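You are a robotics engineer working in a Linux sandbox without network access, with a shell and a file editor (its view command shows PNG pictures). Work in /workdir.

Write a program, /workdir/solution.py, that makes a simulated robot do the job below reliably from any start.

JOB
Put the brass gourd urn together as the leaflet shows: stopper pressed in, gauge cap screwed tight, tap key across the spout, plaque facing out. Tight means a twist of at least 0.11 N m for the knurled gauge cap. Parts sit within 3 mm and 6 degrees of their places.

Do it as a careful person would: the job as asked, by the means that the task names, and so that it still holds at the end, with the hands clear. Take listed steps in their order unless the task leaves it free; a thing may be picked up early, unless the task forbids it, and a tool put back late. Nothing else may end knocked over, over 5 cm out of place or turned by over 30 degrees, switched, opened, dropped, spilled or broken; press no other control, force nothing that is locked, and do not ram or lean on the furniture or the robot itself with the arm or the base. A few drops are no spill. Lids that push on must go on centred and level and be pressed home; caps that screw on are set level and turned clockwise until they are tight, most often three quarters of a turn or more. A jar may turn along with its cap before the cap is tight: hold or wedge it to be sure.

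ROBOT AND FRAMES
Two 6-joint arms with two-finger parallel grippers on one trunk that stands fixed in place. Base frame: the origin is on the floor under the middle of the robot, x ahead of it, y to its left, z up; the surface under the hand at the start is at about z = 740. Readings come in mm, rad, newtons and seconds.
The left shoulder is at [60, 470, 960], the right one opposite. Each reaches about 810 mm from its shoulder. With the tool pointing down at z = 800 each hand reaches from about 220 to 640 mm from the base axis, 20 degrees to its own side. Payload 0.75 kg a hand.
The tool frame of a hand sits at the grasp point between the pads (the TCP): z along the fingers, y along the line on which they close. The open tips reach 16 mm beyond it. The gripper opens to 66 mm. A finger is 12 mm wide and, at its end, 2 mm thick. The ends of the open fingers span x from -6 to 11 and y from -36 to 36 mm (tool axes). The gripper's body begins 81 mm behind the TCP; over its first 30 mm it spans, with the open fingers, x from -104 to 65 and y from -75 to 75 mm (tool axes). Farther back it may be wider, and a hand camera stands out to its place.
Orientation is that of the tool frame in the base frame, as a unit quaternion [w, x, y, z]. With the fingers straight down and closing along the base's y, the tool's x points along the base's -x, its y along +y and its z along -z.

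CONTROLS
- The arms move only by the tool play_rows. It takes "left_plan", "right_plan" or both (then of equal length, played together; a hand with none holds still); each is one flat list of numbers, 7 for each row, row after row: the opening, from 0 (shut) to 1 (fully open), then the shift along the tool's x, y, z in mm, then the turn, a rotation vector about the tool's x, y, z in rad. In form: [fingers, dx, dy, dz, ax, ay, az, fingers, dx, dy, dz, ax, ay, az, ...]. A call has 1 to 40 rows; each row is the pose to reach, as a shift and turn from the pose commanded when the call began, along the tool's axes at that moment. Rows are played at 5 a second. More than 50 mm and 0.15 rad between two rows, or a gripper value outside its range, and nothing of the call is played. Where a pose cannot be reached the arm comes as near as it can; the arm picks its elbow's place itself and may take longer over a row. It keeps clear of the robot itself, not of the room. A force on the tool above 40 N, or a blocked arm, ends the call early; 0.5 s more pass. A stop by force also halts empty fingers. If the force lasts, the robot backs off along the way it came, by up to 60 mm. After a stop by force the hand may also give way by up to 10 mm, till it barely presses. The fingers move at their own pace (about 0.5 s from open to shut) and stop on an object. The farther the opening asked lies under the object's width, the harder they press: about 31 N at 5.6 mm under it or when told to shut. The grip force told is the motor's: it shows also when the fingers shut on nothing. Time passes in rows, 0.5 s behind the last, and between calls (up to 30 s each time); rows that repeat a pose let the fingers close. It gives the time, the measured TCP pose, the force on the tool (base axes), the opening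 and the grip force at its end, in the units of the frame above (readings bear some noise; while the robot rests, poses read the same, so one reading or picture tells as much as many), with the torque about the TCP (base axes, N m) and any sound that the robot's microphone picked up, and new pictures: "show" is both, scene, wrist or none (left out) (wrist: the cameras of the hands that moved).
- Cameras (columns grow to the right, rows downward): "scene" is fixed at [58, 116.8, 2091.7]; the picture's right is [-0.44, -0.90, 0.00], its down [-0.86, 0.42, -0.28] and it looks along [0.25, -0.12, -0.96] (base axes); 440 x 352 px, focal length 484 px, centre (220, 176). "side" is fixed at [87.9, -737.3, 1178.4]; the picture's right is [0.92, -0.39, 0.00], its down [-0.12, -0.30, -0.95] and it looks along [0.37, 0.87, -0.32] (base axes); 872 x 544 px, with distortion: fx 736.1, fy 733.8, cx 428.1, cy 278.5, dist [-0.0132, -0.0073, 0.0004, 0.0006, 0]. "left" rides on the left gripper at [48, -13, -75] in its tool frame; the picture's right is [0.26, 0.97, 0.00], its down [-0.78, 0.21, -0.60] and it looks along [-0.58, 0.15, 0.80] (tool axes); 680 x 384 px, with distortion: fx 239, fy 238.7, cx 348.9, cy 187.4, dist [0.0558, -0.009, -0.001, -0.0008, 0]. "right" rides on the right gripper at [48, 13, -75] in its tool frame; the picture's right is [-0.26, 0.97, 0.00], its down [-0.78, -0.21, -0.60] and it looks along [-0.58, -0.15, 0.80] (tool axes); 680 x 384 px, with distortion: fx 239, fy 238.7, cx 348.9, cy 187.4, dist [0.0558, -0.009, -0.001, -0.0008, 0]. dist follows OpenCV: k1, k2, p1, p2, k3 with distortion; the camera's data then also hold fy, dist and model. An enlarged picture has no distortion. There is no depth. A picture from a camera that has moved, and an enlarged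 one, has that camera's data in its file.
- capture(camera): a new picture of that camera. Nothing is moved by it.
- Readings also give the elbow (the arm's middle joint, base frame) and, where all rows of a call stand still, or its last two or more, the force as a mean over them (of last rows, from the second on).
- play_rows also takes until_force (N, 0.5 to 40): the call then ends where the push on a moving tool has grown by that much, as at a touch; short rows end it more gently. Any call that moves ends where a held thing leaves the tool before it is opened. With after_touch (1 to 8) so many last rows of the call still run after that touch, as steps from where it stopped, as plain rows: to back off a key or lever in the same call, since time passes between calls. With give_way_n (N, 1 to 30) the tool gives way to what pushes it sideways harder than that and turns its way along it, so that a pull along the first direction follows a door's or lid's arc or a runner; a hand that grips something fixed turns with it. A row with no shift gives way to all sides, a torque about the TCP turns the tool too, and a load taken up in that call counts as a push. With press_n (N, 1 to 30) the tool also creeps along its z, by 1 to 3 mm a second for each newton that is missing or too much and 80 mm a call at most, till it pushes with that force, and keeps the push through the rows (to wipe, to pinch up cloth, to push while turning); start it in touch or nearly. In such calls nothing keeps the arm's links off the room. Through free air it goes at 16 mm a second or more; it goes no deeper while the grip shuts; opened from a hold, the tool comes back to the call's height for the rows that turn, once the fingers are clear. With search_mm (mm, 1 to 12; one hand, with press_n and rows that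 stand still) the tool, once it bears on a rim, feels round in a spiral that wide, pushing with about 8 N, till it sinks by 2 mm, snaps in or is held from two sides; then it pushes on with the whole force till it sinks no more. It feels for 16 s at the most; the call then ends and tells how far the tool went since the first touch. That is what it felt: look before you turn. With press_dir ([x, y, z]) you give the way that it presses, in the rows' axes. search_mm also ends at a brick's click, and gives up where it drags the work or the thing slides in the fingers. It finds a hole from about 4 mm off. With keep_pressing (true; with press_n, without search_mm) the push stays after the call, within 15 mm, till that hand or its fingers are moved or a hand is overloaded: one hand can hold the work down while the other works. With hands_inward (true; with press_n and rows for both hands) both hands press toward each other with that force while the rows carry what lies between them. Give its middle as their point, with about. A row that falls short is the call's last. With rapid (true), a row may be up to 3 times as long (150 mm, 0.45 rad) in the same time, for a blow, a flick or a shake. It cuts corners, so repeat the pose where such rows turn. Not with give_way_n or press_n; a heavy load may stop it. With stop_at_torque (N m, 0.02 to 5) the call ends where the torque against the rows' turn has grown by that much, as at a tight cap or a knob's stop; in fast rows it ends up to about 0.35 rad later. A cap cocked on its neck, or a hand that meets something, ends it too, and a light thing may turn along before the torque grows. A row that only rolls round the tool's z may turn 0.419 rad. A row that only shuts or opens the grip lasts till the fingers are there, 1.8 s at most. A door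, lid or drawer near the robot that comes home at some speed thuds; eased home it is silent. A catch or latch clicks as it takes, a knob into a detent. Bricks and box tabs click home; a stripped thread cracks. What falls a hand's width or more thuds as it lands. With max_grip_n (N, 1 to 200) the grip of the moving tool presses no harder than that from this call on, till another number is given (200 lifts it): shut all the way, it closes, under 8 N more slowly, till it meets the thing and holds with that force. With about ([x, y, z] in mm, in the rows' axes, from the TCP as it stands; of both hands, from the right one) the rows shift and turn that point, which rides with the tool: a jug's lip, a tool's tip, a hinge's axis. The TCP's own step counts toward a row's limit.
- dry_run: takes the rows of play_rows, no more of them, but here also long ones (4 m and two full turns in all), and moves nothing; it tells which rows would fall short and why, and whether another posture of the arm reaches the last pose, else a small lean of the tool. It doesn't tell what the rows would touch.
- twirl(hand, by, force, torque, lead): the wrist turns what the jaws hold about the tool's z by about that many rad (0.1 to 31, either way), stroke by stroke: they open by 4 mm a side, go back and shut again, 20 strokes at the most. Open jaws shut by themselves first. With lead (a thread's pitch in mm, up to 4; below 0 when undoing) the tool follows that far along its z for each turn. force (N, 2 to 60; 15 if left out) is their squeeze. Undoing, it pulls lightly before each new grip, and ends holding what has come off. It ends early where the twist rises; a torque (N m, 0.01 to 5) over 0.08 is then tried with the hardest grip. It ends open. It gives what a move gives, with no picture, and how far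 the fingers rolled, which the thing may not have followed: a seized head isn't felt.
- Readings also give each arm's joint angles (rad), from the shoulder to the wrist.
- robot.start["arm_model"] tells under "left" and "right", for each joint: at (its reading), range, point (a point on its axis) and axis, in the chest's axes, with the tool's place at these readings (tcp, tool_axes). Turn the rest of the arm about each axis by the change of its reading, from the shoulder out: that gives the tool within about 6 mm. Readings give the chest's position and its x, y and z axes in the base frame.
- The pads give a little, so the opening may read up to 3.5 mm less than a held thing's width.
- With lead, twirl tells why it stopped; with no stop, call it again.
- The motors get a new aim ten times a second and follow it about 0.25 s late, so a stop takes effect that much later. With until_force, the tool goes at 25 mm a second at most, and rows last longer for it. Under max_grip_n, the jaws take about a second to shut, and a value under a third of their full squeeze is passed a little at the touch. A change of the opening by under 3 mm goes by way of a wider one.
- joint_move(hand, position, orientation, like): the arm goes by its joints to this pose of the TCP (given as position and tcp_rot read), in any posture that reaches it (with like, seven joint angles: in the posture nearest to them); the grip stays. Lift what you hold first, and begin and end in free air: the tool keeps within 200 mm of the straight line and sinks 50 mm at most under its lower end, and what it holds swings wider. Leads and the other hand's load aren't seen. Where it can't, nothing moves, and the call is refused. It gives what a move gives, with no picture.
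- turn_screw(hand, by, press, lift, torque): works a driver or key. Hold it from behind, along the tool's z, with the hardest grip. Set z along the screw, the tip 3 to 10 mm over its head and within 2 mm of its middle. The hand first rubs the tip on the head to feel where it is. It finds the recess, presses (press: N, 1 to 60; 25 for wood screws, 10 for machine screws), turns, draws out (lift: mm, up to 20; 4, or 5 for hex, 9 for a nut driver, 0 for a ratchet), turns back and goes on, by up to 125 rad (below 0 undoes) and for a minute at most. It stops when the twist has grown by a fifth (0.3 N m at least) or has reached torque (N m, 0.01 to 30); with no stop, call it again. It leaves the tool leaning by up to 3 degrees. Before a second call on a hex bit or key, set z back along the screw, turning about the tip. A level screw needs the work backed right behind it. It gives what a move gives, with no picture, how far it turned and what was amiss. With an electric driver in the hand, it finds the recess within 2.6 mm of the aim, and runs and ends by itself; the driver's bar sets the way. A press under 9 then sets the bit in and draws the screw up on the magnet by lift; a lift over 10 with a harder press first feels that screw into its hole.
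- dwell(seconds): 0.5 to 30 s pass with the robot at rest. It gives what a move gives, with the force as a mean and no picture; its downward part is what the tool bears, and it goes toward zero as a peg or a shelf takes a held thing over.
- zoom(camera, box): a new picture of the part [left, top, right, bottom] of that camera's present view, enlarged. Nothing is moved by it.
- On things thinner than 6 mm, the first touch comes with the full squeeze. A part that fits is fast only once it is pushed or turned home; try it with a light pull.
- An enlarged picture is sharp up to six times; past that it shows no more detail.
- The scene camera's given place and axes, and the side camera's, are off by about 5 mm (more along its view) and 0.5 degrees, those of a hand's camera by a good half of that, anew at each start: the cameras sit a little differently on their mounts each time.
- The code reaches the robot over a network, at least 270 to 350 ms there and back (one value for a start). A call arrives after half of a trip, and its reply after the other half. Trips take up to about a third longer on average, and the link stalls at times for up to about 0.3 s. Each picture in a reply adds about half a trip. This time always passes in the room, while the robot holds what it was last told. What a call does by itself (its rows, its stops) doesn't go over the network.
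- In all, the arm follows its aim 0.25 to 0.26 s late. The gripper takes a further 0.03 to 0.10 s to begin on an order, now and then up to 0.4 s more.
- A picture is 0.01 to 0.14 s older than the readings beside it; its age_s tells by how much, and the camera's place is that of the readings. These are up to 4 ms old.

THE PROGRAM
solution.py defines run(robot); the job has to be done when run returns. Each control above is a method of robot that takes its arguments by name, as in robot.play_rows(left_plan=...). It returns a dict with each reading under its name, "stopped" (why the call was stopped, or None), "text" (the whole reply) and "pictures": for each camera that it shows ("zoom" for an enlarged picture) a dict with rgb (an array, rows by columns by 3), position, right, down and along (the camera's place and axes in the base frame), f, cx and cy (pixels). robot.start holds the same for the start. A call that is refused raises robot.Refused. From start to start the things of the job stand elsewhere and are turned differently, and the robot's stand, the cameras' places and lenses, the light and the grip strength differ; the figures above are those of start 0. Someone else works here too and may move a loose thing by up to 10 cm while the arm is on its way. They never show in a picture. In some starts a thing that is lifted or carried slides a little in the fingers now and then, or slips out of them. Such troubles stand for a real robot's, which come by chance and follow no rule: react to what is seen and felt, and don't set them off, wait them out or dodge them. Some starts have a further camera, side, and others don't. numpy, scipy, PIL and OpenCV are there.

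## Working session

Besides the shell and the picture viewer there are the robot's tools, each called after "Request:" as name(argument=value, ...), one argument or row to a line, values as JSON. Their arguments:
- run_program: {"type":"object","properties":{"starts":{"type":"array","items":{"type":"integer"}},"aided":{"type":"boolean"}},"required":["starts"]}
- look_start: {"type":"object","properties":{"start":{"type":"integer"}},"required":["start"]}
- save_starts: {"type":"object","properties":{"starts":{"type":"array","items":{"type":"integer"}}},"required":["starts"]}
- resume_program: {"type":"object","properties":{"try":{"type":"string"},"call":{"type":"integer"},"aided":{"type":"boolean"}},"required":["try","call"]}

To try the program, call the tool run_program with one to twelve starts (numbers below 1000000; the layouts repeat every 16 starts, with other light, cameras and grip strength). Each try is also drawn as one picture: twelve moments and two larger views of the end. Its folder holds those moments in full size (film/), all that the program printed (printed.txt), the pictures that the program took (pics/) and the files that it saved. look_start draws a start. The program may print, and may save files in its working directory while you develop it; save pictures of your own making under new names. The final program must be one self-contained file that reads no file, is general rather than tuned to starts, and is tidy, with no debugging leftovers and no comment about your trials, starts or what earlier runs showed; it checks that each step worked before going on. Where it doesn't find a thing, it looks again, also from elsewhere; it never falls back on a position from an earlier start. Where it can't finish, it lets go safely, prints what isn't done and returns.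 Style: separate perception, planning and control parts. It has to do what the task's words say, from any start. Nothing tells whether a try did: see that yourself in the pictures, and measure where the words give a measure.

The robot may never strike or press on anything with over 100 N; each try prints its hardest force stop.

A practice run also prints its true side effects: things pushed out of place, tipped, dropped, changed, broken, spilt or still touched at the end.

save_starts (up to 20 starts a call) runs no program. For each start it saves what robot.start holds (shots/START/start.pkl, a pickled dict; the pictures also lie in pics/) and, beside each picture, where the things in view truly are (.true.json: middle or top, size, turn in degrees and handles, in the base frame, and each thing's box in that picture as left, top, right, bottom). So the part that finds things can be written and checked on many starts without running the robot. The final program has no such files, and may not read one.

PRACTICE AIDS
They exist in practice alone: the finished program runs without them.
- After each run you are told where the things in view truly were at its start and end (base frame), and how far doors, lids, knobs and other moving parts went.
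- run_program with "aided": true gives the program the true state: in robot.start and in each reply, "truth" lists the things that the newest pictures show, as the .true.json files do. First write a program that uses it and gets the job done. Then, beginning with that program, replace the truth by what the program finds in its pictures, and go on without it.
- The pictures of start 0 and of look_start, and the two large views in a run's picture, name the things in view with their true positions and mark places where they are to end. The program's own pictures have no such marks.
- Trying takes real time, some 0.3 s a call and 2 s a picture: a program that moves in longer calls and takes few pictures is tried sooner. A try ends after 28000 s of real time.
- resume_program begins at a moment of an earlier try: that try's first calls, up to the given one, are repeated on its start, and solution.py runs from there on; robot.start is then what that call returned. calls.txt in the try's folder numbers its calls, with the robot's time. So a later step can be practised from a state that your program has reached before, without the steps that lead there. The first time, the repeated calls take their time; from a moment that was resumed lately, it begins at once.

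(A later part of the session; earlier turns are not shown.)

```bash
cd /workdir; cat src/i_handling.py
```

```text
# ======================================================================
# Control II: picking, setting down and turning, each checked by eye
# ======================================================================

CAP_GRIP_FORCE = 28             # N: the pads slip at well over twice the twist that is asked for
CAP_LEAD = 1.35 / (2 * np.pi)   # mm per rad
CAP_LOW = 1.7                   # mm above its seat: from here on the cap may come tight
FIRM_TWIST = 0.22               # N m, with the wrist's friction


class Setback(Exception):
    """A step did not work out; the job goes on from a new look at the things."""


class Handling:
    def __init__(self, robot):
        self.eyes = Eyes(robot)
        self.planner, self.things, self.urn = Planner(self.eyes), self.eyes.things, self.eyes.things["urn"]
        self.arms = {hand: Arm(robot, hand) for hand in self.eyes.hands.values()}
        self.misfits = 0        # how often the held part has failed to go in
        self.screwed = 0.0      # mm of thread that the cap has been turned through since it was set on

    def other(self, hand):
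        return next(other for other in self.arms if other is not hand)

    def seat(self, part):
        return self.urn.pose @ part.seat

    def height_of(self, part):
        """How far the part is above its seat."""
        return (inverse(self.seat(part)) @ self.things[part.name].pose)[2, 3]

    def askew(self, part):
        """Whether the part is perched on its mouth."""
        thing = self.things[part.name]
        return bool(part.perches) and thing.parent is self.urn and lean(thing.pose) > 6 * DEG

    # ---------------------------------------------------------------- moving about

    def go(self, hand, T):
        """Takes the tool to T through free air, with the other arm out of the way."""
        self.rest(self.other(hand))
        self.follow(hand, T)

    def follow(self, hand, T):
        stations = self.planner.route(hand, T)
        if stations is None:
            raise Setback(f"the {hand.name} hand has no free way")
        self.arms[hand].travel(stations, pace=0.7 if hand.held else 1.0)

    def rest(self, hand):
        if np.linalg.norm((hand.pose - rest_pose(hand))[:3, 3]) > 35:
            self.follow(hand, rest_pose(hand))
            self.arms[hand].reset_aim()

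    def align(self, hand, T, point, within=0.7, turned=1.3 * DEG):
        """Brings the tool to the nearby pose T, exactly for `point` (tool's axes). Tells how far off it was."""
        arm, goal = self.arms[hand], apply(T, point)
        way = np.linalg.norm((goal - apply(hand.pose, point)) * (1, 1, 0.5))
        if np.linalg.norm(to_six(inverse(T) @ hand.pose)[3:]) > turned:
            stay = max(apply(hand.pose, point)[2] - goal[2], 2)
            q = hand.joints_for(raised(T, stay), slack=0.15)
            if q is None:
                raise Setback(f"the {hand.name} hand does not reach")
            arm.travel([q], pace=0.4)
            way += 3
        if np.linalg.norm(arm.settle(point, goal, within)) > arm.BLOCKED:
            raise Setback(f"the {hand.name} hand is held up")
        return way

    def lift(self, hand, height):
        self.arms[hand].slide(PAD, apply(hand.pose, PAD) + height * UP, step=6)

    def see(self, hand, *things, about=None, twice=False, needed=True):
        """Measures the things with the hand's camera, and with the other hand's where that fails or `twice`
        asks for it. Tells whether the first shows, which it has to if `needed`; the others may be hidden."""
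        points = things[0].cloud() if about is None else np.vstack([things[0].cloud(), about])
        seen = self.eyes.look(hand, things, points)
        for watcher, zoom in ((self.other(hand), points), (hand, None)):
            if seen[0] and False not in seen and (watcher is hand or not (twice or None in seen)):
                break
            again = self.eyes.look(watcher, things, zoom, distant=watcher is not hand)
            seen = [first or (first if second is None else second) for first, second in zip(seen, again)]
        for thing, shows in zip(things, seen):
            if shows is False or (shows is None and needed and thing is things[0]):
                thing.doubts += 1
                raise Setback(f"the {thing.name} is not where it should be")
        if self.urn in self.eyes.astray():
            raise Setback("the urn has been moved")
        return seen[0]

    # ---------------------------------------------------------------- gripping

    def overhang(self, thing, T):
        """How far the thing, with what it carries, rises above the pads of a tool at T."""
        off = apply(thing.pose, self.eyes.laden(thing).cloud) - apply(T, PAD)
        return off[np.hypot(off[:, 0], off[:, 1]) < 26, 2].max(initial=0)

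    def reach_for(self, thing, hold):
        """Puts the open fingers round the thing."""
        hand, arm = hold.hand, self.arms[hold.hand]
        clear = self.overhang(thing, thing.pose @ hold.grasp) + 17
        if abs(hand.opening - hold.grip.opening) > 2:
            arm.jaws(hold.grip.opening)
        self.go(hand, raised(thing.pose @ hold.grasp, clear + 14))
        spare = (hold.grip.opening - hold.grip.width) / 2
        for attempt in range(4):
            shows = self.see(hand, thing, twice=attempt == 0, needed=attempt > 0)   # at first it may be out of frame
            if self.align(hand, raised(thing.pose @ hold.grasp, clear), PAD, within=min(spare / 4, 1.5)) < 4 and shows:
                break
        arm.slide(PAD, apply(thing.pose @ hold.grasp, PAD) + 1.5 * UP, touching=True)
        self.close_in(thing, hold)

    def close_in(self, thing, hold):
        """Centres the open fingers, which are already round the thing."""
        self.see(hold.hand, thing)
        miss = self.arms[hold.hand].settle(PAD, apply(thing.pose @ hold.grasp, PAD) + 0.5 * UP, within=1.0, tries=5)
        if np.linalg.norm(miss) > 4.5:
            raise Setback(f"the fingers do not get round the {thing.name}")

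    def pinch(self, thing, hold, force=200):
        width = self.arms[hold.hand].jaws(0, force)
        if not hold.grip.width - 6 < width < hold.grip.width + 3:
            self.arms[hold.hand].jaws(hold.grip.opening)
            thing.doubts += 1
            raise Setback(f"the fingers missed the {thing.name}")

    def pick(self, part, hold):
        thing, hand = self.things[part.name], hold.hand
        out, askew = self.way_out(part, hold.grip), self.askew(part)
        lies = not (askew or upright(thing.pose))
        self.reach_for(thing, hold)
        self.pinch(thing, hold)
        self.eyes.gripped(thing, hand, hold.grip)
        self.misfits = 0
        if askew:
            self.straighten(hand, part)
        self.lift(hand, out + 18)
        hand.strain()
        if lies:
            self.regain(hand)
        self.see(hand, thing, twice=True)

    def straighten(self, hand, part):
        """Sets a part that was perched askew upright over its mouth, so that it drags nothing along as it rises."""
        thing, over = hand.held, apply(self.seat(part), (part.mouths[-1].height + 4) * UP)
        righted = rot(lean(thing.pose) * unit(np.cross(thing.pose[:3, 2], UP))) @ thing.pose[:3, :3]
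        self.lift(hand, 4)
        self.align(hand, pose(righted, over) @ inverse(thing.local), thing.local[:3, 3])

    def way_out(self, part, grip):
        """How far the part has to rise to be free of what it stands in, or to hang free."""
        thing = self.things[part.name]
        if thing.parent is self.urn:
            return max(part.mouths[0].height - self.height_of(part), 0)
        return 18 if isinstance(thing.parent, Thing) else 0 if upright(thing.pose) else min(0.5 * grip.height, 40)

    def regain(self, hand):
        """Finds out how the held thing hangs if it may have swung far about the pads."""
        thing, pads = hand.held, hand.pose @ shift(*PAD)
        guesses = [Guess(pads @ pose(rot_y(angle)) @ inverse(pads) @ thing.pose, -abs(angle))
                   for angle in np.arange(-96, 97, 12) * DEG]
        for watcher in (hand, self.other(hand)):
            view = self.eyes.from_hand(watcher, np.vstack([apply(guess.pose, thing.shape.cloud) for guess in guesses]))
            self.eyes.weigh(view, thing, guesses)
            del guesses[4:]
        if guesses[0].rating > 3:
            thing.put(hand, guesses[0].pose, sigmas(1.5, 1.5, 2, 2), about=shift(*thing.middle()))
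            self.eyes.dangling(hand)

    def release(self, hand, in_urn=False):
        thing = hand.held
        self.arms[hand].jaws(hand.grip.opening)
        self.eyes.released(hand, in_urn)
        self.withdraw(hand, thing)

    def withdraw(self, hand, thing):
        """Takes the open fingers up off the thing, and looks how it stands."""
        self.lift(hand, self.overhang(thing, hand.pose) + 20)
        if thing.known:
            self.see(hand, thing, *[self.urn] * (thing.parent is self.urn), twice=True)

    # ---------------------------------------------------------------- setting down

    def watch(self, hand, place, guides, twice=False):
        self.see(hand, hand.held, *guides, about=ball(place[:3, 3], 30), twice=twice)

    def hover(self, hand, aim, guides=()):
        """Brings the held thing's foot exactly to the pose that `aim` gives after each look."""
        thing = hand.held
        for _ in range(5):
            self.watch(hand, aim(), guides, twice=bool(guides))
            T = aim() @ inverse(thing.local)
            if self.planner.would_touch(hand, T):
                self.misfit(thing, "sits askew in the fingers")
            if self.align(hand, T, thing.local[:3, 3]) < 2.5:
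                return

    def misfit(self, thing, how):
        self.misfits, thing.doubts = self.misfits + 1, thing.doubts + 1
        raise Setback(f"the {thing.name} {how}")

    def lower(self, hand, aim, height, guides=(), led=False, beyond=0.0):
        """Lowers the held thing to `height` above the pose that `aim` gives. Tells how much higher it stays."""
        thing, arm = hand.held, self.arms[hand]
        steered = np.array([0, 0, hand.grip.height if led else 0])
        while True:
            above = thing.pose[2, 3] - aim()[2, 3] - height
            stage = above - 24 if above > 36 else 6 if above > 12 else -beyond
            arm.sink(apply(thing.local, steered), aim()[:3, 3] + steered + (height + stage) * UP)
            hand.strain(0.7)
            self.watch(hand, aim(), guides)
            left = thing.pose[2, 3] - aim()[2, 3] - height
            if stage <= 0 or left > stage + 4:
                return left

    def insert(self, hand, part):
        """Guides the held part through its mouths down to its seat."""
        thing = hand.held
        way = self.planner.way_in(hand, part, hand.grip, self.seat(part))
        if way is None:
            raise Setback(f"the {part.name} cannot be put in as it is held")

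        def aim_for(mouth, aside=np.zeros(3)):
            T, guide = shift(*aside) @ self.seat(part) @ way, self.things[mouth.guide]
            if guide is not self.urn:
                T[:2, 3] += (apply(guide.pose, (0, 0, guide.shape.high[2])) - self.seat(part)[:3, 3])[:2]
            return T

        self.go(hand, raised(aim_for(part.mouths[0]), part.mouths[0].height + 22) @ inverse(thing.local))
        for mouth, following in itertools.zip_longest(part.mouths, part.mouths[1:]):
            guides = [self.things[mouth.guide]]
            for attempt in range(5):
                aim = partial(aim_for, mouth, 1.6 * (attempt > 1) * rot_z(2.1 * attempt)[0])
                self.hover(hand, lambda: raised(aim(), mouth.height + 4), guides)
                inside = max(mouth.height - 5, part.proud)
                through = self.lower(hand, aim, inside, guides, beyond=1.5) < min(mouth.height - inside - 1.5, 3)
                if through and following:
                    through = self.lower(hand, aim, following.height + 6, guides, mouth.snug) < 4
                elif through:
                    enough = np.clip((mouth.height - part.proud) / 4, 1.8, 3)
                    through = (part.rickety and self.lower(hand, aim, 0.5, guides, mouth.snug) < 1.5
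                               or self.lower(hand, aim, part.proud, guides, mouth.snug, beyond=2.5) < enough)
                if through:
                    break
                self.lift(hand, max(aim()[2, 3] + mouth.height + 6 - thing.pose[2, 3], 3))
                hand.strain()
            else:
                self.misfit(thing, "does not go in")

    def press(self, hand):
        """Pushes the held stopper down, harder and harder; tells whether it snapped in."""
        arm, foot = self.arms[hand], hand.held.local[:3, 3]
        for force in (6, 11, 17, 24):
            if "snap" not in arm.heard:
                arm.bear(foot, -force * UP)
        arm.bear(foot, -1.0 * UP)
        hand.strain()
        return "snap" in arm.heard

    def set_aside(self, hand, spot):
        """Sets the held part down on the table."""
        thing = hand.held
        way = self.planner.way_in(hand, loose(PARTS[thing.name]), hand.grip, spot)
        if way is None:
            raise Setback(f"the {thing.name} cannot be set down as it is held")
        self.go(hand, raised(spot @ way, 20) @ inverse(thing.local))
        self.eyes.dangling(hand)
        self.hover(hand, lambda: raised(spot @ way, 10))
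        self.lower(hand, lambda: spot @ way, 0, beyond=3)
        self.release(hand)

    # ---------------------------------------------------------------- turning

    def swing(self, hand, T, axis, start, end, pace=0.6):
        """Takes the tool through the poses T turned from angle to angle about the upright through `axis`."""
        angles = np.linspace(start, end, int(abs(end - start) / (6 * DEG)) + 2)[1:]
        stations = [hand.joints_for(shift(*axis) @ spin(angle) @ shift(*-axis) @ T, slack=0.15) for angle in angles]
        stations = list(itertools.takewhile(lambda q: q is not None, stations))
        if stations:
            self.arms[hand].travel(stations, pace, touching=True)

    def tow(self, hold, path):
        """Takes the urn along the path by one of its fittings. It has to be searched for afterwards."""
        hand = hold.hand
        self.reach_for(self.urn, hold)
        self.pinch(self.urn, hold)
        try:
            self.arms[hand].haul([T @ inverse(path[0]) @ hand.pose for T in path])
        finally:
            self.eyes.stand(self.urn, levelled(hand.pose @ inverse(hold.grasp)), 8, 8)
            self.urn.doubts = 2
        self.arms[hand].jaws(hold.grip.opening)
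        self.lift(hand, self.overhang(self.urn, hand.pose) + 25)

    def wring(self, hold):
        """One clockwise stroke on the cap, cut short once it resists. Gives the angle gone and the highest twist."""
        hand, twists = hold.hand, []
        T, axis = raised(hand.pose, -1.0), self.things["cap"].pose[:3, 3]
        low = self.height_of(PARTS["cap"]) < CAP_LOW
        angles = np.linspace(0, hold.turn, int(abs(hold.turn) / (22 * DEG if low else 65 * DEG)) + 2)
        for start, end in zip(angles, angles[1:]):
            self.swing(hand, T, axis, start, end)
            twists.append(self.arms[hand].twist())
            if np.sum(np.array(twists) > FIRM_TWIST) >= 2:
                break
        return end, max(twists)

    def screw_cap(self):
        """Turns the cap, stroke by stroke, until it is down on its collar and resists; tells whether it got there."""
        part, cap = PARTS["cap"], self.things["cap"]
        hold = self.planner.stroke(self.planner.poses())
        if hold.hand is None:
            raise Setback("no hand can turn the cap")
        hand, firm_strokes, screwed_low, before = hold.hand, 0, 0.0, self.screwed
        self.reach_for(cap, hold)
        while True:
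            self.pinch(cap, hold, CAP_GRIP_FORCE)
            angle, twist = self.wring(hold)
            self.arms[hand].jaws(hold.grip.opening)
            self.eyes.wrung(hand, 3 if twist > FIRM_TWIST else 1)
            if twist > FIRM_TWIST:
                self.see(hand, cap, self.urn, twice=True)
            low = self.height_of(part) < CAP_LOW
            self.screwed -= CAP_LEAD * angle
            screwed_low -= low * CAP_LEAD * angle
            firm_strokes = firm_strokes + 1 if low and twist > FIRM_TWIST else 0
            tight = (firm_strokes >= 3 or screwed_low > 1.7 * CAP_LOW) and self.screwed > part.proud + 0.3
            if tight or not low and self.height_of(part) > part.proud + 1.5 - 0.6 * (self.screwed - before):
                break
            self.swing(hand, cap.pose @ hold.grasp, cap.pose[:3, 3], angle, 0, pace=1.0)
            self.close_in(cap, hold)
        self.withdraw(hand, cap)
        return tight
```

```bash
cd /workdir; cat src/j_job.py
```

```text
# ======================================================================
# The job: what to do next, from what is seen
# ======================================================================

MOST_SETBACKS, MOST_TRIES, MOST_TOWS = 30, 12, 10
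CONVINCING = 15.0       # the rating at which a guess is taken for true


class GiveUp(Exception):
    """The job cannot be finished."""


class Job(Handling):
    def __init__(self, robot):
        super().__init__(robot)
        self.troubles = Setback, Stopped, robot.Refused, ValueError     # the last: a picture that makes no sense
        self.setbacks, self.shaken = 0, False
        self.started = self.calibrated = False
        self.towing, self.tows, self.urn_placed = Towing(self.eyes), 0, False
        self.snapped, self.reviewed, self.done = False, False, []
        self.tries = dict.fromkeys(PARTS, 0)

    # ---------------------------------------------------------------- taking stock

    def begin(self):
        for hand, arm in self.arms.items():
            up = hand.kinematics.solve(raised(hand.pose, max(1060 - hand.pose[2, 3], 0)), slack=0.1)
            arm.travel([q for q in (up, hand.kinematics.solve(rest_pose(hand))) if q is not None])
            arm.reset_aim()
        self.started = True

    def survey(self):
        """Looks at all things from above, and searches for those that are not where they were."""
        for hand in self.arms:
            self.rest(hand)
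        view = self.eyes.from_above()
        for thing in filter(self.eyes.is_loose, self.eyes.known()):
            if max(thing.doubts, thing.denials) > 1:
                thing.known = False
            elif thing.parent is self.eyes.table or thing.doubts:
                shows = self.eyes.check(view, thing)
                thing.known = bool(shows) or shows is None and not thing.doubts
        for name in LOOKS:
            if not self.things[name].known and not (self.calibrated and name in PARTS):
                self.eyes.find_again(view, name)
        self.eyes.note_clutter(view)
        self.urn_placed, self.urn.doubts = False, 0
        for thing in self.missing():
            self.search(thing, view)
            self.eyes.note_clutter(view)

    def missing(self):
        """The things that are needed and whose place is not known."""
        parents = [thing.parent.name for thing in self.things.values() if isinstance(thing.parent, Thing)]
        needed = {"urn", *PARTS, *parents}
        return [self.things[name] for name in LOOKS if name in needed and not self.things[name].known]

    def search(self, thing, view):
        """Looks closely wherever the view from above hints at the thing, then in its homes, then all over the table."""
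        last, tilts = thing.middle(), PARTS[thing.name].rests if thing.name in PARTS else (0,)
        if self.follow_up(thing, self.eyes.guesses(view, thing.name, TABLE_AREA, tilts), tilts, last):
            return
        for parent, T in self.eyes.homes(thing):
            self.eyes.housed(thing, parent, T)
            if self.inspect(thing) or parent is self.urn and self.find_askew(PARTS[thing.name]):
                return
        for spot in sorted(table_grid(130, (290, 690, -330, 400)), key=lambda spot: np.linalg.norm(spot - last)):
            for hand, T in itertools.islice(self.planner.vantages(spot, 330), 2):
                self.go(hand, T)
                view = self.eyes.from_hand(hand, ball(spot, (130, 130, 0)))
                guesses = self.eyes.guesses(view, thing.name, around(spot, 100), tilts)
                if self.follow_up(thing, guesses[:3], tilts, last):
                    return
        raise GiveUp(f"the {thing.name} is nowhere to be seen")

    def follow_up(self, thing, guesses, tilts, last):
        """Checks the likeliest few places of the guesses from close by, until the thing is found at one.
        The nearer a place is to where it was `last`, the likelier."""
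        middles = np.array([apply(guess.pose, thing.shape.centre) for guess in guesses])
        ratings = np.array([(guess.rating - 0.25) / (1 + np.linalg.norm((middle - last)[:2]) / 600)
                            for guess, middle in zip(guesses, middles)])
        return bool(guesses) and any(self.identify(thing, guesses[k].pose, tilts)
                                     for k in distinct_best(ratings, middles, 30, 4))

    def identify(self, thing, T, tilts):
        """Looks from several sides whether the thing is about at T, and how it lies; tells whether it is."""
        self.eyes.stand(thing, T, 5, 5)
        middle, rivals, sightings, thing.doubts = thing.middle(), [], 0, 2
        for hand, vantage in itertools.islice(self.planner.vantages(middle, 130 + 1.5 * thing.shape.radius), 7):
            self.go(hand, vantage)
            view = self.eyes.from_hand(hand, ball(middle, thing.shape.radius + 15))
            self.eyes.measure(view, without=thing)
            if not sightings:
                nearby = self.eyes.guesses(view, thing.name, around(middle, 25 + 0.7 * thing.shape.radius), tilts)
                rivals = [Guess(T)] + [Guess(guess.pose) for guess in nearby[:8]]
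            sightings += self.eyes.weigh(view, thing, rivals)
            best = rivals[0]
            lead = best.rating - max((rival.rating for rival in rivals if rival.differs(best, thing.shape)), default=0)
            if sightings > 1 and best.rating < 3 or sightings > 2 and best.rating > CONVINCING and lead > 6:
                break
        if not rivals or rivals[0].rating < CONVINCING:
            self.eyes.mislaid(thing)
            return False
        self.eyes.stand(thing, rivals[0].pose, 3, 4, fallen=thing.name in PARTS)
        self.eyes.check(view, thing)
        return True

    def find_askew(self, part):
        """Looks whether the missing part is perched on its mouth; tells whether it is."""
        thing, foot = self.things[part.name], raised(self.seat(part), 0.6 * part.mouths[-1].height)
        rivals = [Guess(foot @ spin(turn) @ pose(rot_x(tilt * DEG))) for tilt in part.perches for turn in ANY_WAY[::4]]
        thing.put(self.urn, foot, sigmas(3, 3, 5, 0))
        for hand, vantage in itertools.islice(self.planner.vantages(thing.middle(), 260), 3 if rivals else 0):
            self.go(hand, vantage)
            self.eyes.weigh(self.eyes.from_hand(hand, ball(thing.middle(), thing.shape.radius + 15)), thing, rivals)
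        if rivals and rivals[0].rating > CONVINCING:
            thing.put(self.urn, rivals[0].pose, sigmas(2.5, 2.5, 3, 0))
            thing.known, thing.doubts, thing.denials = True, 0, 0
        return thing.known

    def calibrate(self):
        """Shows each hand's camera the table from some sides, which tells how its arm and it are really set."""
        for hand in self.arms:
            self.eyes.look(hand)
            middle = self.urn.pose[:3, 3] + 70 * UP
            for turn, tilt in ((-25, 42), (25, 18)):
                toward = middle - hand.kinematics.shoulder
                T = self.planner.vantage(hand, middle, np.arctan2(toward[1], toward[0]) + turn * DEG, tilt * DEG, 330)
                if T is not None:
                    self.go(hand, T)
                    self.eyes.look(hand)
        self.calibrated = True

    def read_plaque(self):
        """Looks at the plaque's faces until it is clear which bears the text and, if it stands, which way up."""
        plaque = self.things["plaque"]
        normal = heading(plaque.pose) + np.pi / 2
        for aside, tilt, hand, face in itertools.product((35, -35, 55, -55, 0), (25, 10, 40), self.arms, (0, np.pi)):
            if self.eyes.lettering.min() >= 1 or abs(plaque.pose[2, 2]) < 0.7:
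                return
            T = self.planner.vantage(hand, plaque.middle(), normal + face + aside * DEG, tilt * DEG, 170)
            if T is not None:
                self.go(hand, T)
                self.see(hand, plaque)

    def inspect(self, thing, presumed=False):
        """Measures a part in its seat or holder from several sides; tells whether it is there.
        Where the looks do not decide that, it is as `presumed`."""
        parent, sightings = thing.parent, []
        for hand, T in self.planner.vantages(apply(thing.pose, (0, 0, thing.shape.high[2])), 190):
            self.go(hand, T)
            if self.eyes.look(hand, [parent], parent.cloud()) == [False]:
                parent.doubts += 1
                raise Setback(f"the {parent.name} is not where it should be")
            sightings += [shows for shows in self.eyes.look(hand, [thing], thing.cloud()) if shows is not None]
            if len(sightings) == 3:
                break
        if 2 * sum(sightings) + presumed <= len(sightings):
            self.eyes.mislaid(thing)
        thing.doubts = 0
        return thing.known

    def free_hands(self):
        """After a setback: finds out what the hands still hold, and takes them clear."""
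        for hand, arm in self.arms.items():
            arm.wait()
            if hand.held and hand.opening < hand.grip.width - 7:
                arm.jaws(hand.grip.opening)
                self.eyes.lost(hand)
            elif not hand.held and arm.jaw_aim == 0:
                arm.jaws(hand.opening + 16)
            hand.strain()
        for hand in self.arms:
            for _ in range(7):
                if self.planner.is_clear(hand):
                    break
                self.lift(hand, 25)
            if hand.held and hand.held.doubts:
                self.regain(hand)

    def seated(self, part):
        """Whether the part stands in its seat, if not yet pressed or screwed home."""
        thing = self.things[part.name]
        off = inverse(part.seat) @ thing.local
        middle = apply(off, thing.shape.centre) - thing.shape.centre
        turn = 0 if thing.shape.round else wrap(heading(off), np.pi if part.name == "key" else 2 * np.pi)
        return (thing.parent is self.urn and np.linalg.norm(middle[:2]) < 2.4 and middle[2] < part.proud + 2
                and np.hypot(lean(off), turn) < 4.8 * DEG)

    # ---------------------------------------------------------------- steps

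    def parts_left(self):
        return [part for part in PARTS.values() if part.name not in self.done]

    def place_urn(self, part):
        """Tows the urn if the hands cannot fit the part as it stands. Those round its belly are judged together."""
        parts = self.parts_left() if part.seat[:2, 3].any() else [part]
        if PARTS["plaque"] in parts:
            self.read_plaque()
        tow = self.towing.plan(parts) if self.tows < MOST_TOWS else None
        self.urn_placed = tow is None
        if tow:
            self.tows += 1
            self.tow(*tow)
            self.survey()

    def fetch(self, part):
        """Takes the part up so that it can be fitted, or stands it where that will be possible."""
        self.tries[part.name] += 1
        if self.tries[part.name] > MOST_TRIES:
            raise GiveUp(f"the {part.name} cannot be fitted")
        hold = self.planner.hold_to_fit(part)
        if hold.quality < WORKABLE and self.tries[part.name] < MOST_TRIES - 2:
            quality, first, spot = self.planner.detour(part)
            if quality > hold.quality + 0.1:
                self.pick(part, first)
                self.urn_placed = False
                return self.set_aside(first.hand, spot)
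        if hold.hand is None:
            raise Setback(f"no hand can fit the {part.name}")
        self.pick(part, hold)

    def fit(self, hand, part):
        self.arms[hand].heard = ""
        self.insert(hand, part)
        if part.name == "stopper":
            self.snapped = self.press(hand)
        elif part.name == "cap":
            self.screwed = 0.0
        self.release(hand, in_urn=True)

    def finish(self, part):
        """Checks a part that has been put in, and screws it home if it is the cap. One that is amiss is fitted anew."""
        thing = self.things[part.name]
        if thing.doubts or not (self.seated(part) or self.askew(part)):
            self.eyes.seat(thing, thing.pose, sure=False)
            if not self.inspect(thing):
                return
        if not self.seated(part) or part.name == "stopper" and not self.snapped and self.height_of(part) > 0.8:
            self.fetch(part)
        elif part.name != "cap" or self.screw_cap():
            self.done.append(part.name)
            thing.mishaps, self.urn_placed, self.reviewed = [], False, False
            if part.name == "stopper":
                thing.hand_to(self.things["dome"])
        elif self.height_of(part) > part.proud - 0.7:
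            self.fetch(part)
        else:
            raise Setback("the cap does not come tight")

    def review(self):
        """Looks once more at the parts that sit loose on the outside: a later step may have disturbed them."""
        for name in [name for name in self.done[:-1] if name in ("dome", "key", "plaque")]:
            thing = self.things[name]
            self.eyes.seat(thing, thing.pose, sure=False)
            if not (self.inspect(thing, presumed=True) and self.seated(PARTS[name])):
                print(f"The {name} is out of place.")
                self.done.remove(name)
        self.reviewed = True

    def put_down(self, hand):
        """Sets what the hand holds on the table, upright if it can."""
        part = PARTS[hand.held.name]
        for tilt in part.rests:
            for T in self.planner.stations(part.name, tilt):
                if self.planner.way_in(hand, loose(part), hand.grip, T) is not None:
                    return self.set_aside(hand, T)
        raise Setback(f"there is no place for the {part.name}")

    def advance(self):
        """Does the next step."""
        part, holder = next(iter(self.parts_left()), None), next((hand for hand in self.arms if hand.held), None)
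        if not self.started:
            self.begin()
        elif self.shaken:
            self.free_hands()
            self.survey()
            self.shaken = False
        elif self.missing() or not holder and self.eyes.astray():
            self.survey()
        elif not self.calibrated:
            self.calibrate()
        elif part is None:
            self.review()
        elif holder and (self.misfits > 1 or self.planner.way_in(holder, part, holder.grip, self.seat(part)) is None):
            self.put_down(holder)
        elif holder:
            self.fit(holder, part)
        elif not self.urn_placed:
            self.place_urn(part)
        elif self.things[part.name].parent is self.urn:
            self.finish(part)
        else:
            self.fetch(part)

    def leave(self):
        """Stands down what the hands may hold, and takes them away."""
        for _ in range(3):
            try:
                if self.shaken:
                    self.free_hands()
                for hand in sorted(self.arms, key=lambda hand: not hand.held):
                    if hand.held:
                        self.put_down(hand)
                    self.rest(hand)
                return
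            except self.troubles:
                self.shaken = True

    def work(self):
        while (self.parts_left() or not self.reviewed) and self.setbacks < MOST_SETBACKS:
            try:
                self.advance()
            except self.troubles as trouble:
                print("Setback:", trouble)
                self.setbacks, self.shaken, self.planner.whim = self.setbacks + 1, True, 0.25
            except GiveUp as reason:
                print("Giving up:", reason)
                break
        self.leave()
        left = [part.name for part in self.parts_left()] or ["the last check"] * (not self.reviewed)
        print("Not done: " + ", ".join(left) if left else "The urn is put together.")


def run(robot):
    Job(robot).work()
```

```bash
cd /workdir; cat /tmp/h7.py; echo ------; cat /tmp/h8.py; echo -----; cat /tmp/h6.py; echo ----; cat dev/replay.py; echo; cat dev/t_run.py; cat runs/055_start321/printed.txt
```

```text
import sys; sys.path.insert(0,'/workdir/dev')
from replay import *
import collections
def chance(view,m):
    o=m.outline; w=[]
    for away in (-14,-9,9,14):
        offsets,trust=view.peaks(o.pixels+away*o.normals,o.normals,o.lines,4)
        w.append((trust*np.exp(-.5*(offsets/.9)**2)).max(1).mean())
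    return np.mean(w)
if sys.argv[1]=='false':
    P='/workdir/runs/055_start321/pics/'
    rng=np.random.default_rng(0)
    for n in (465,470,474,478,480,489,520,531,535,688,692,696,700,801,805,809,813,927,931,933):
        f=glob.glob(f'{P}{n}_*.png')[0]; meta=json.load(open(f[:-4]+'.json')); pic=dict(meta,rgb=cv2.imread(f)[...,::-1].copy())
        v=View(pic,None); best=[]
        for k in range(8):
            a=rng.normal(size=3); T=pose(rot(a),(rng.normal()*12,rng.normal()*8,190))@shift(*-SHAPES['basket'].centre)
            m=best_match(v,SHAPES['basket'],T,np.diag(sigmas(3,3,5,4)**2),[])
            if m: best.append((m.support,chance(v,m)))
        print(n,int(v.focal),' '.join(f'{s:.2f}/{c:.2f}' for s,c in sorted(best)[-4:]))
else:
    D=collections.defaultdict(list); bm=sol.best_match
    def g(view,shape,*a):
        m=bm(view,shape,*a); n=[k for k,v in SHAPES.items() if v is shape]
        if m and n and m.support>.5: D[n[0],'top' if view.size[0]>1000 else 'hand'].append((m.support,chance(view,m)))
        return m
    sol.best_match=g
    for spec in sys.argv[1:]:
        n,a,b=spec.split(':'); replay(n,int(a),int(b),quiet=True)
    for k,v in sorted(D.items()):
        v=np.array(v); print(k,len(v),'support',np.percentile(v[:,0],[5,50]).round(2).tolist(),'chance',np.percentile(v[:,1],[50,95,100]).round(2).tolist(),'diff',np.percentile(v[:,0]-v[:,1],[0,5,50]).round(2).tolist())
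------
import sys; sys.path.insert(0,'/workdir/dev')
from replay import *
P='/workdir/runs/055_start321/pics/'
rng=np.random.default_rng(0)
for n in (465,470,474,478,480,489,520,531,535,688,692):
    f=glob.glob(f'{P}{n}_*.png')[0]; meta=json.load(open(f[:-4]+'.json')); pic=dict(meta,rgb=cv2.imread(f)[...,::-1].copy())
    v=View(pic,None); best=[]
    for k in range(8):
        a=rng.normal(size=3); T=pose(rot(a),(rng.normal()*12,rng.normal()*8,190))@shift(*-SHAPES['basket'].centre)
        m=best_match(v,SHAPES['basket'],T,np.diag(sigmas(3,3,5,4)**2),[])
        if m: best.append(m)
    m=max(best,key=lambda m:m.support)
    if n in(465,474,692): cv2.imwrite(f'/tmp/f{n}.png',dv.draw(v,[('b',m)])[...,::-1]); print(n,m.support,m.outline.count,m.outline.length,m.pose[:3,3])
for n in (465,470,474,478,480,520,692,696,700):
    f=glob.glob(f'{P}{n}_*.json')[0]; meta=json.load(open(f)); T=camera_pose(meta); d=T[:3,:3]@[(340-meta['cx'])/meta['f'],(192-meta['cy'])/meta['f'],1]
    print(n,'centre ray at z=765:',T[:3,3]+d*(765-T[2,3])/d[2])
-----
import sys; sys.path.insert(0,'/workdir/dev')
from replay import *
_look=Eyes.look
def look(E,hand,wanted=(),points=None,distant=False):
    return _look(E,hand,wanted,points,distant=bool(wanted) and np.linalg.norm((hand.pose-rest_pose(hand))[:3,3])<40)
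Eyes.look=look
S.overlays=False
for spec in sys.argv[1:]:
    n,a,b=spec.split(':'); print('==',spec); replay(n,int(a),int(b))
----
# python dev/replay.py RUN_START from to : replays the estimator from the last checkpoint; log to stdout, overlays to /tmp/ov
import sys,glob; sys.path.insert(0,'/workdir/dev')
import rig
from rig import *
import __main__
class Refused(Exception): pass
__main__.Refused=Refused
class Fake:
    def __init__(s,start,pics): s.start,s.pics,s.k=start,pics,0
    def next(s,**k):
        _,S.calls,key,f,meta,truth=s.pics[s.k]; s.k+=1; S.fresh=truth; S.truth.update(truth)
        return {'pictures':{key:dict(meta,rgb=cv2.imread(f))}}
    zoom=capture=next
def folder(name): r,s=name.split('_'); return f'/workdir/runs/{int(r):03d}_start{s}'
def states(name): return sorted(int(f.split('_')[-1][:-4]) for f in glob.glob(folder(name)+'/state_*.pkl'))
def state(name,k): return pickle.load(open(folder(name)+f'/state_{k}.pkl','rb'))
def all_ops(name):
    if os.path.exists(folder(name)+'/ops.pkl'): return pickle.load(open(folder(name)+'/ops.pkl','rb'))
    j,_,ops,_=state(name,states(name)[-1]); return j.eyes.robot.start,ops
def replay(name,first=0,last=1e9,each=None,quiet=False):
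    start,ops=all_ops(name); S.record=False
    k=max(c for c in (int(f.split('_')[-1][:-4]) for f in glob.glob(folder(name)+'/state_*.pkl')) if c<=first)
    job,S.calls,done,S.truth=pickle.load(open(folder(name)+f'/state_{k}.pkl','rb')); E=job.eyes; upgrade(job)
    pics=[o for o in ops if o[0]=='pic']; fake=E.robot=Fake(start,pics); view=None; index={p[1]:k for k,p in enumerate(pics)}
    def dec(x):
        return E.things[x[1]] if x[0]=='T' else E.hands[x[1]] if x[0]=='H' else view if x[0]=='V' else [E.things[n] for n in x[1]] if x[0]=='L' else x[1]
    shown=S.overlays; out=rig.OUT
    for o in ops[len(done):]:
        if o[1]>=last: break
        S.overlays=shown if o[1]>=first and not quiet else False; rig.OUT=out if o[1]>=first and not quiet else open('/dev/null','w')
        if o[0]=='take': h=E.hands[o[2]]; h.read(o[3]); h.opening=o[4]; S.active=h
        elif o[0]=='op':
            _,S.calls,n,who,a,k=o; a=[dec(x) for x in a]; k={m:dec(x) for m,x in k.items()}
            if n in('look','from_above'): fake.k=index[S.calls+1]
            if n=='find': a_=E.things[a[1]]; a_.known=False
            r=getattr(dec(who) if who else E,n)(*a,**k)
            if n=='from_above': view=r
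            if each: each(E,n,a,r)
    rig.OUT=out; S.overlays=shown; job.view=view
    return job
if __name__=='__main__':
    os.makedirs('/tmp/ov',exist_ok=True); S.overlays='/tmp/ov'
    replay(sys.argv[1],*map(int,sys.argv[2:]))

import sys; sys.path.insert(0,'/workdir/dev')
import rig
def run(robot): rig.main(robot)
Setback: stopped in row 11 (left hand): the held thing left the tool; the commanded pose is now the measured one
Setback: the fingers missed the basket
Setback: the fingers missed the basket
Setback: the basket is not where it should be
Setback: stopped in row 10 (left hand): the force on the tool passed its limit at 40 N (the readings are from after the stop); the commanded pose is now the measured one
Setback: the fingers do not get round the basket
Setback: the fingers missed the basket
Setback: the basket is not where it should be
Setback: the fingers missed the basket
Setback: the basket is not where it should be
Setback: stopped in row 10 (left hand): the force on the tool passed its limit at 40 N (the readings are from after the stop); the commanded pose is now the measured one
Setback: the fingers do not get round the basket
Setback: the left hand has no free way
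Setback: the left hand has no free way
Setback: the left hand has no free way
Setback: the left hand has no free way
Setback: the left hand has no free way
Setback: the left hand has no free way
Setback: the left hand has no free way
Setback: the left hand has no free way
Giving up: the basket cannot be fitted
Not done: basket, disc, dome, stopper, key, tube, cap, plaque
```

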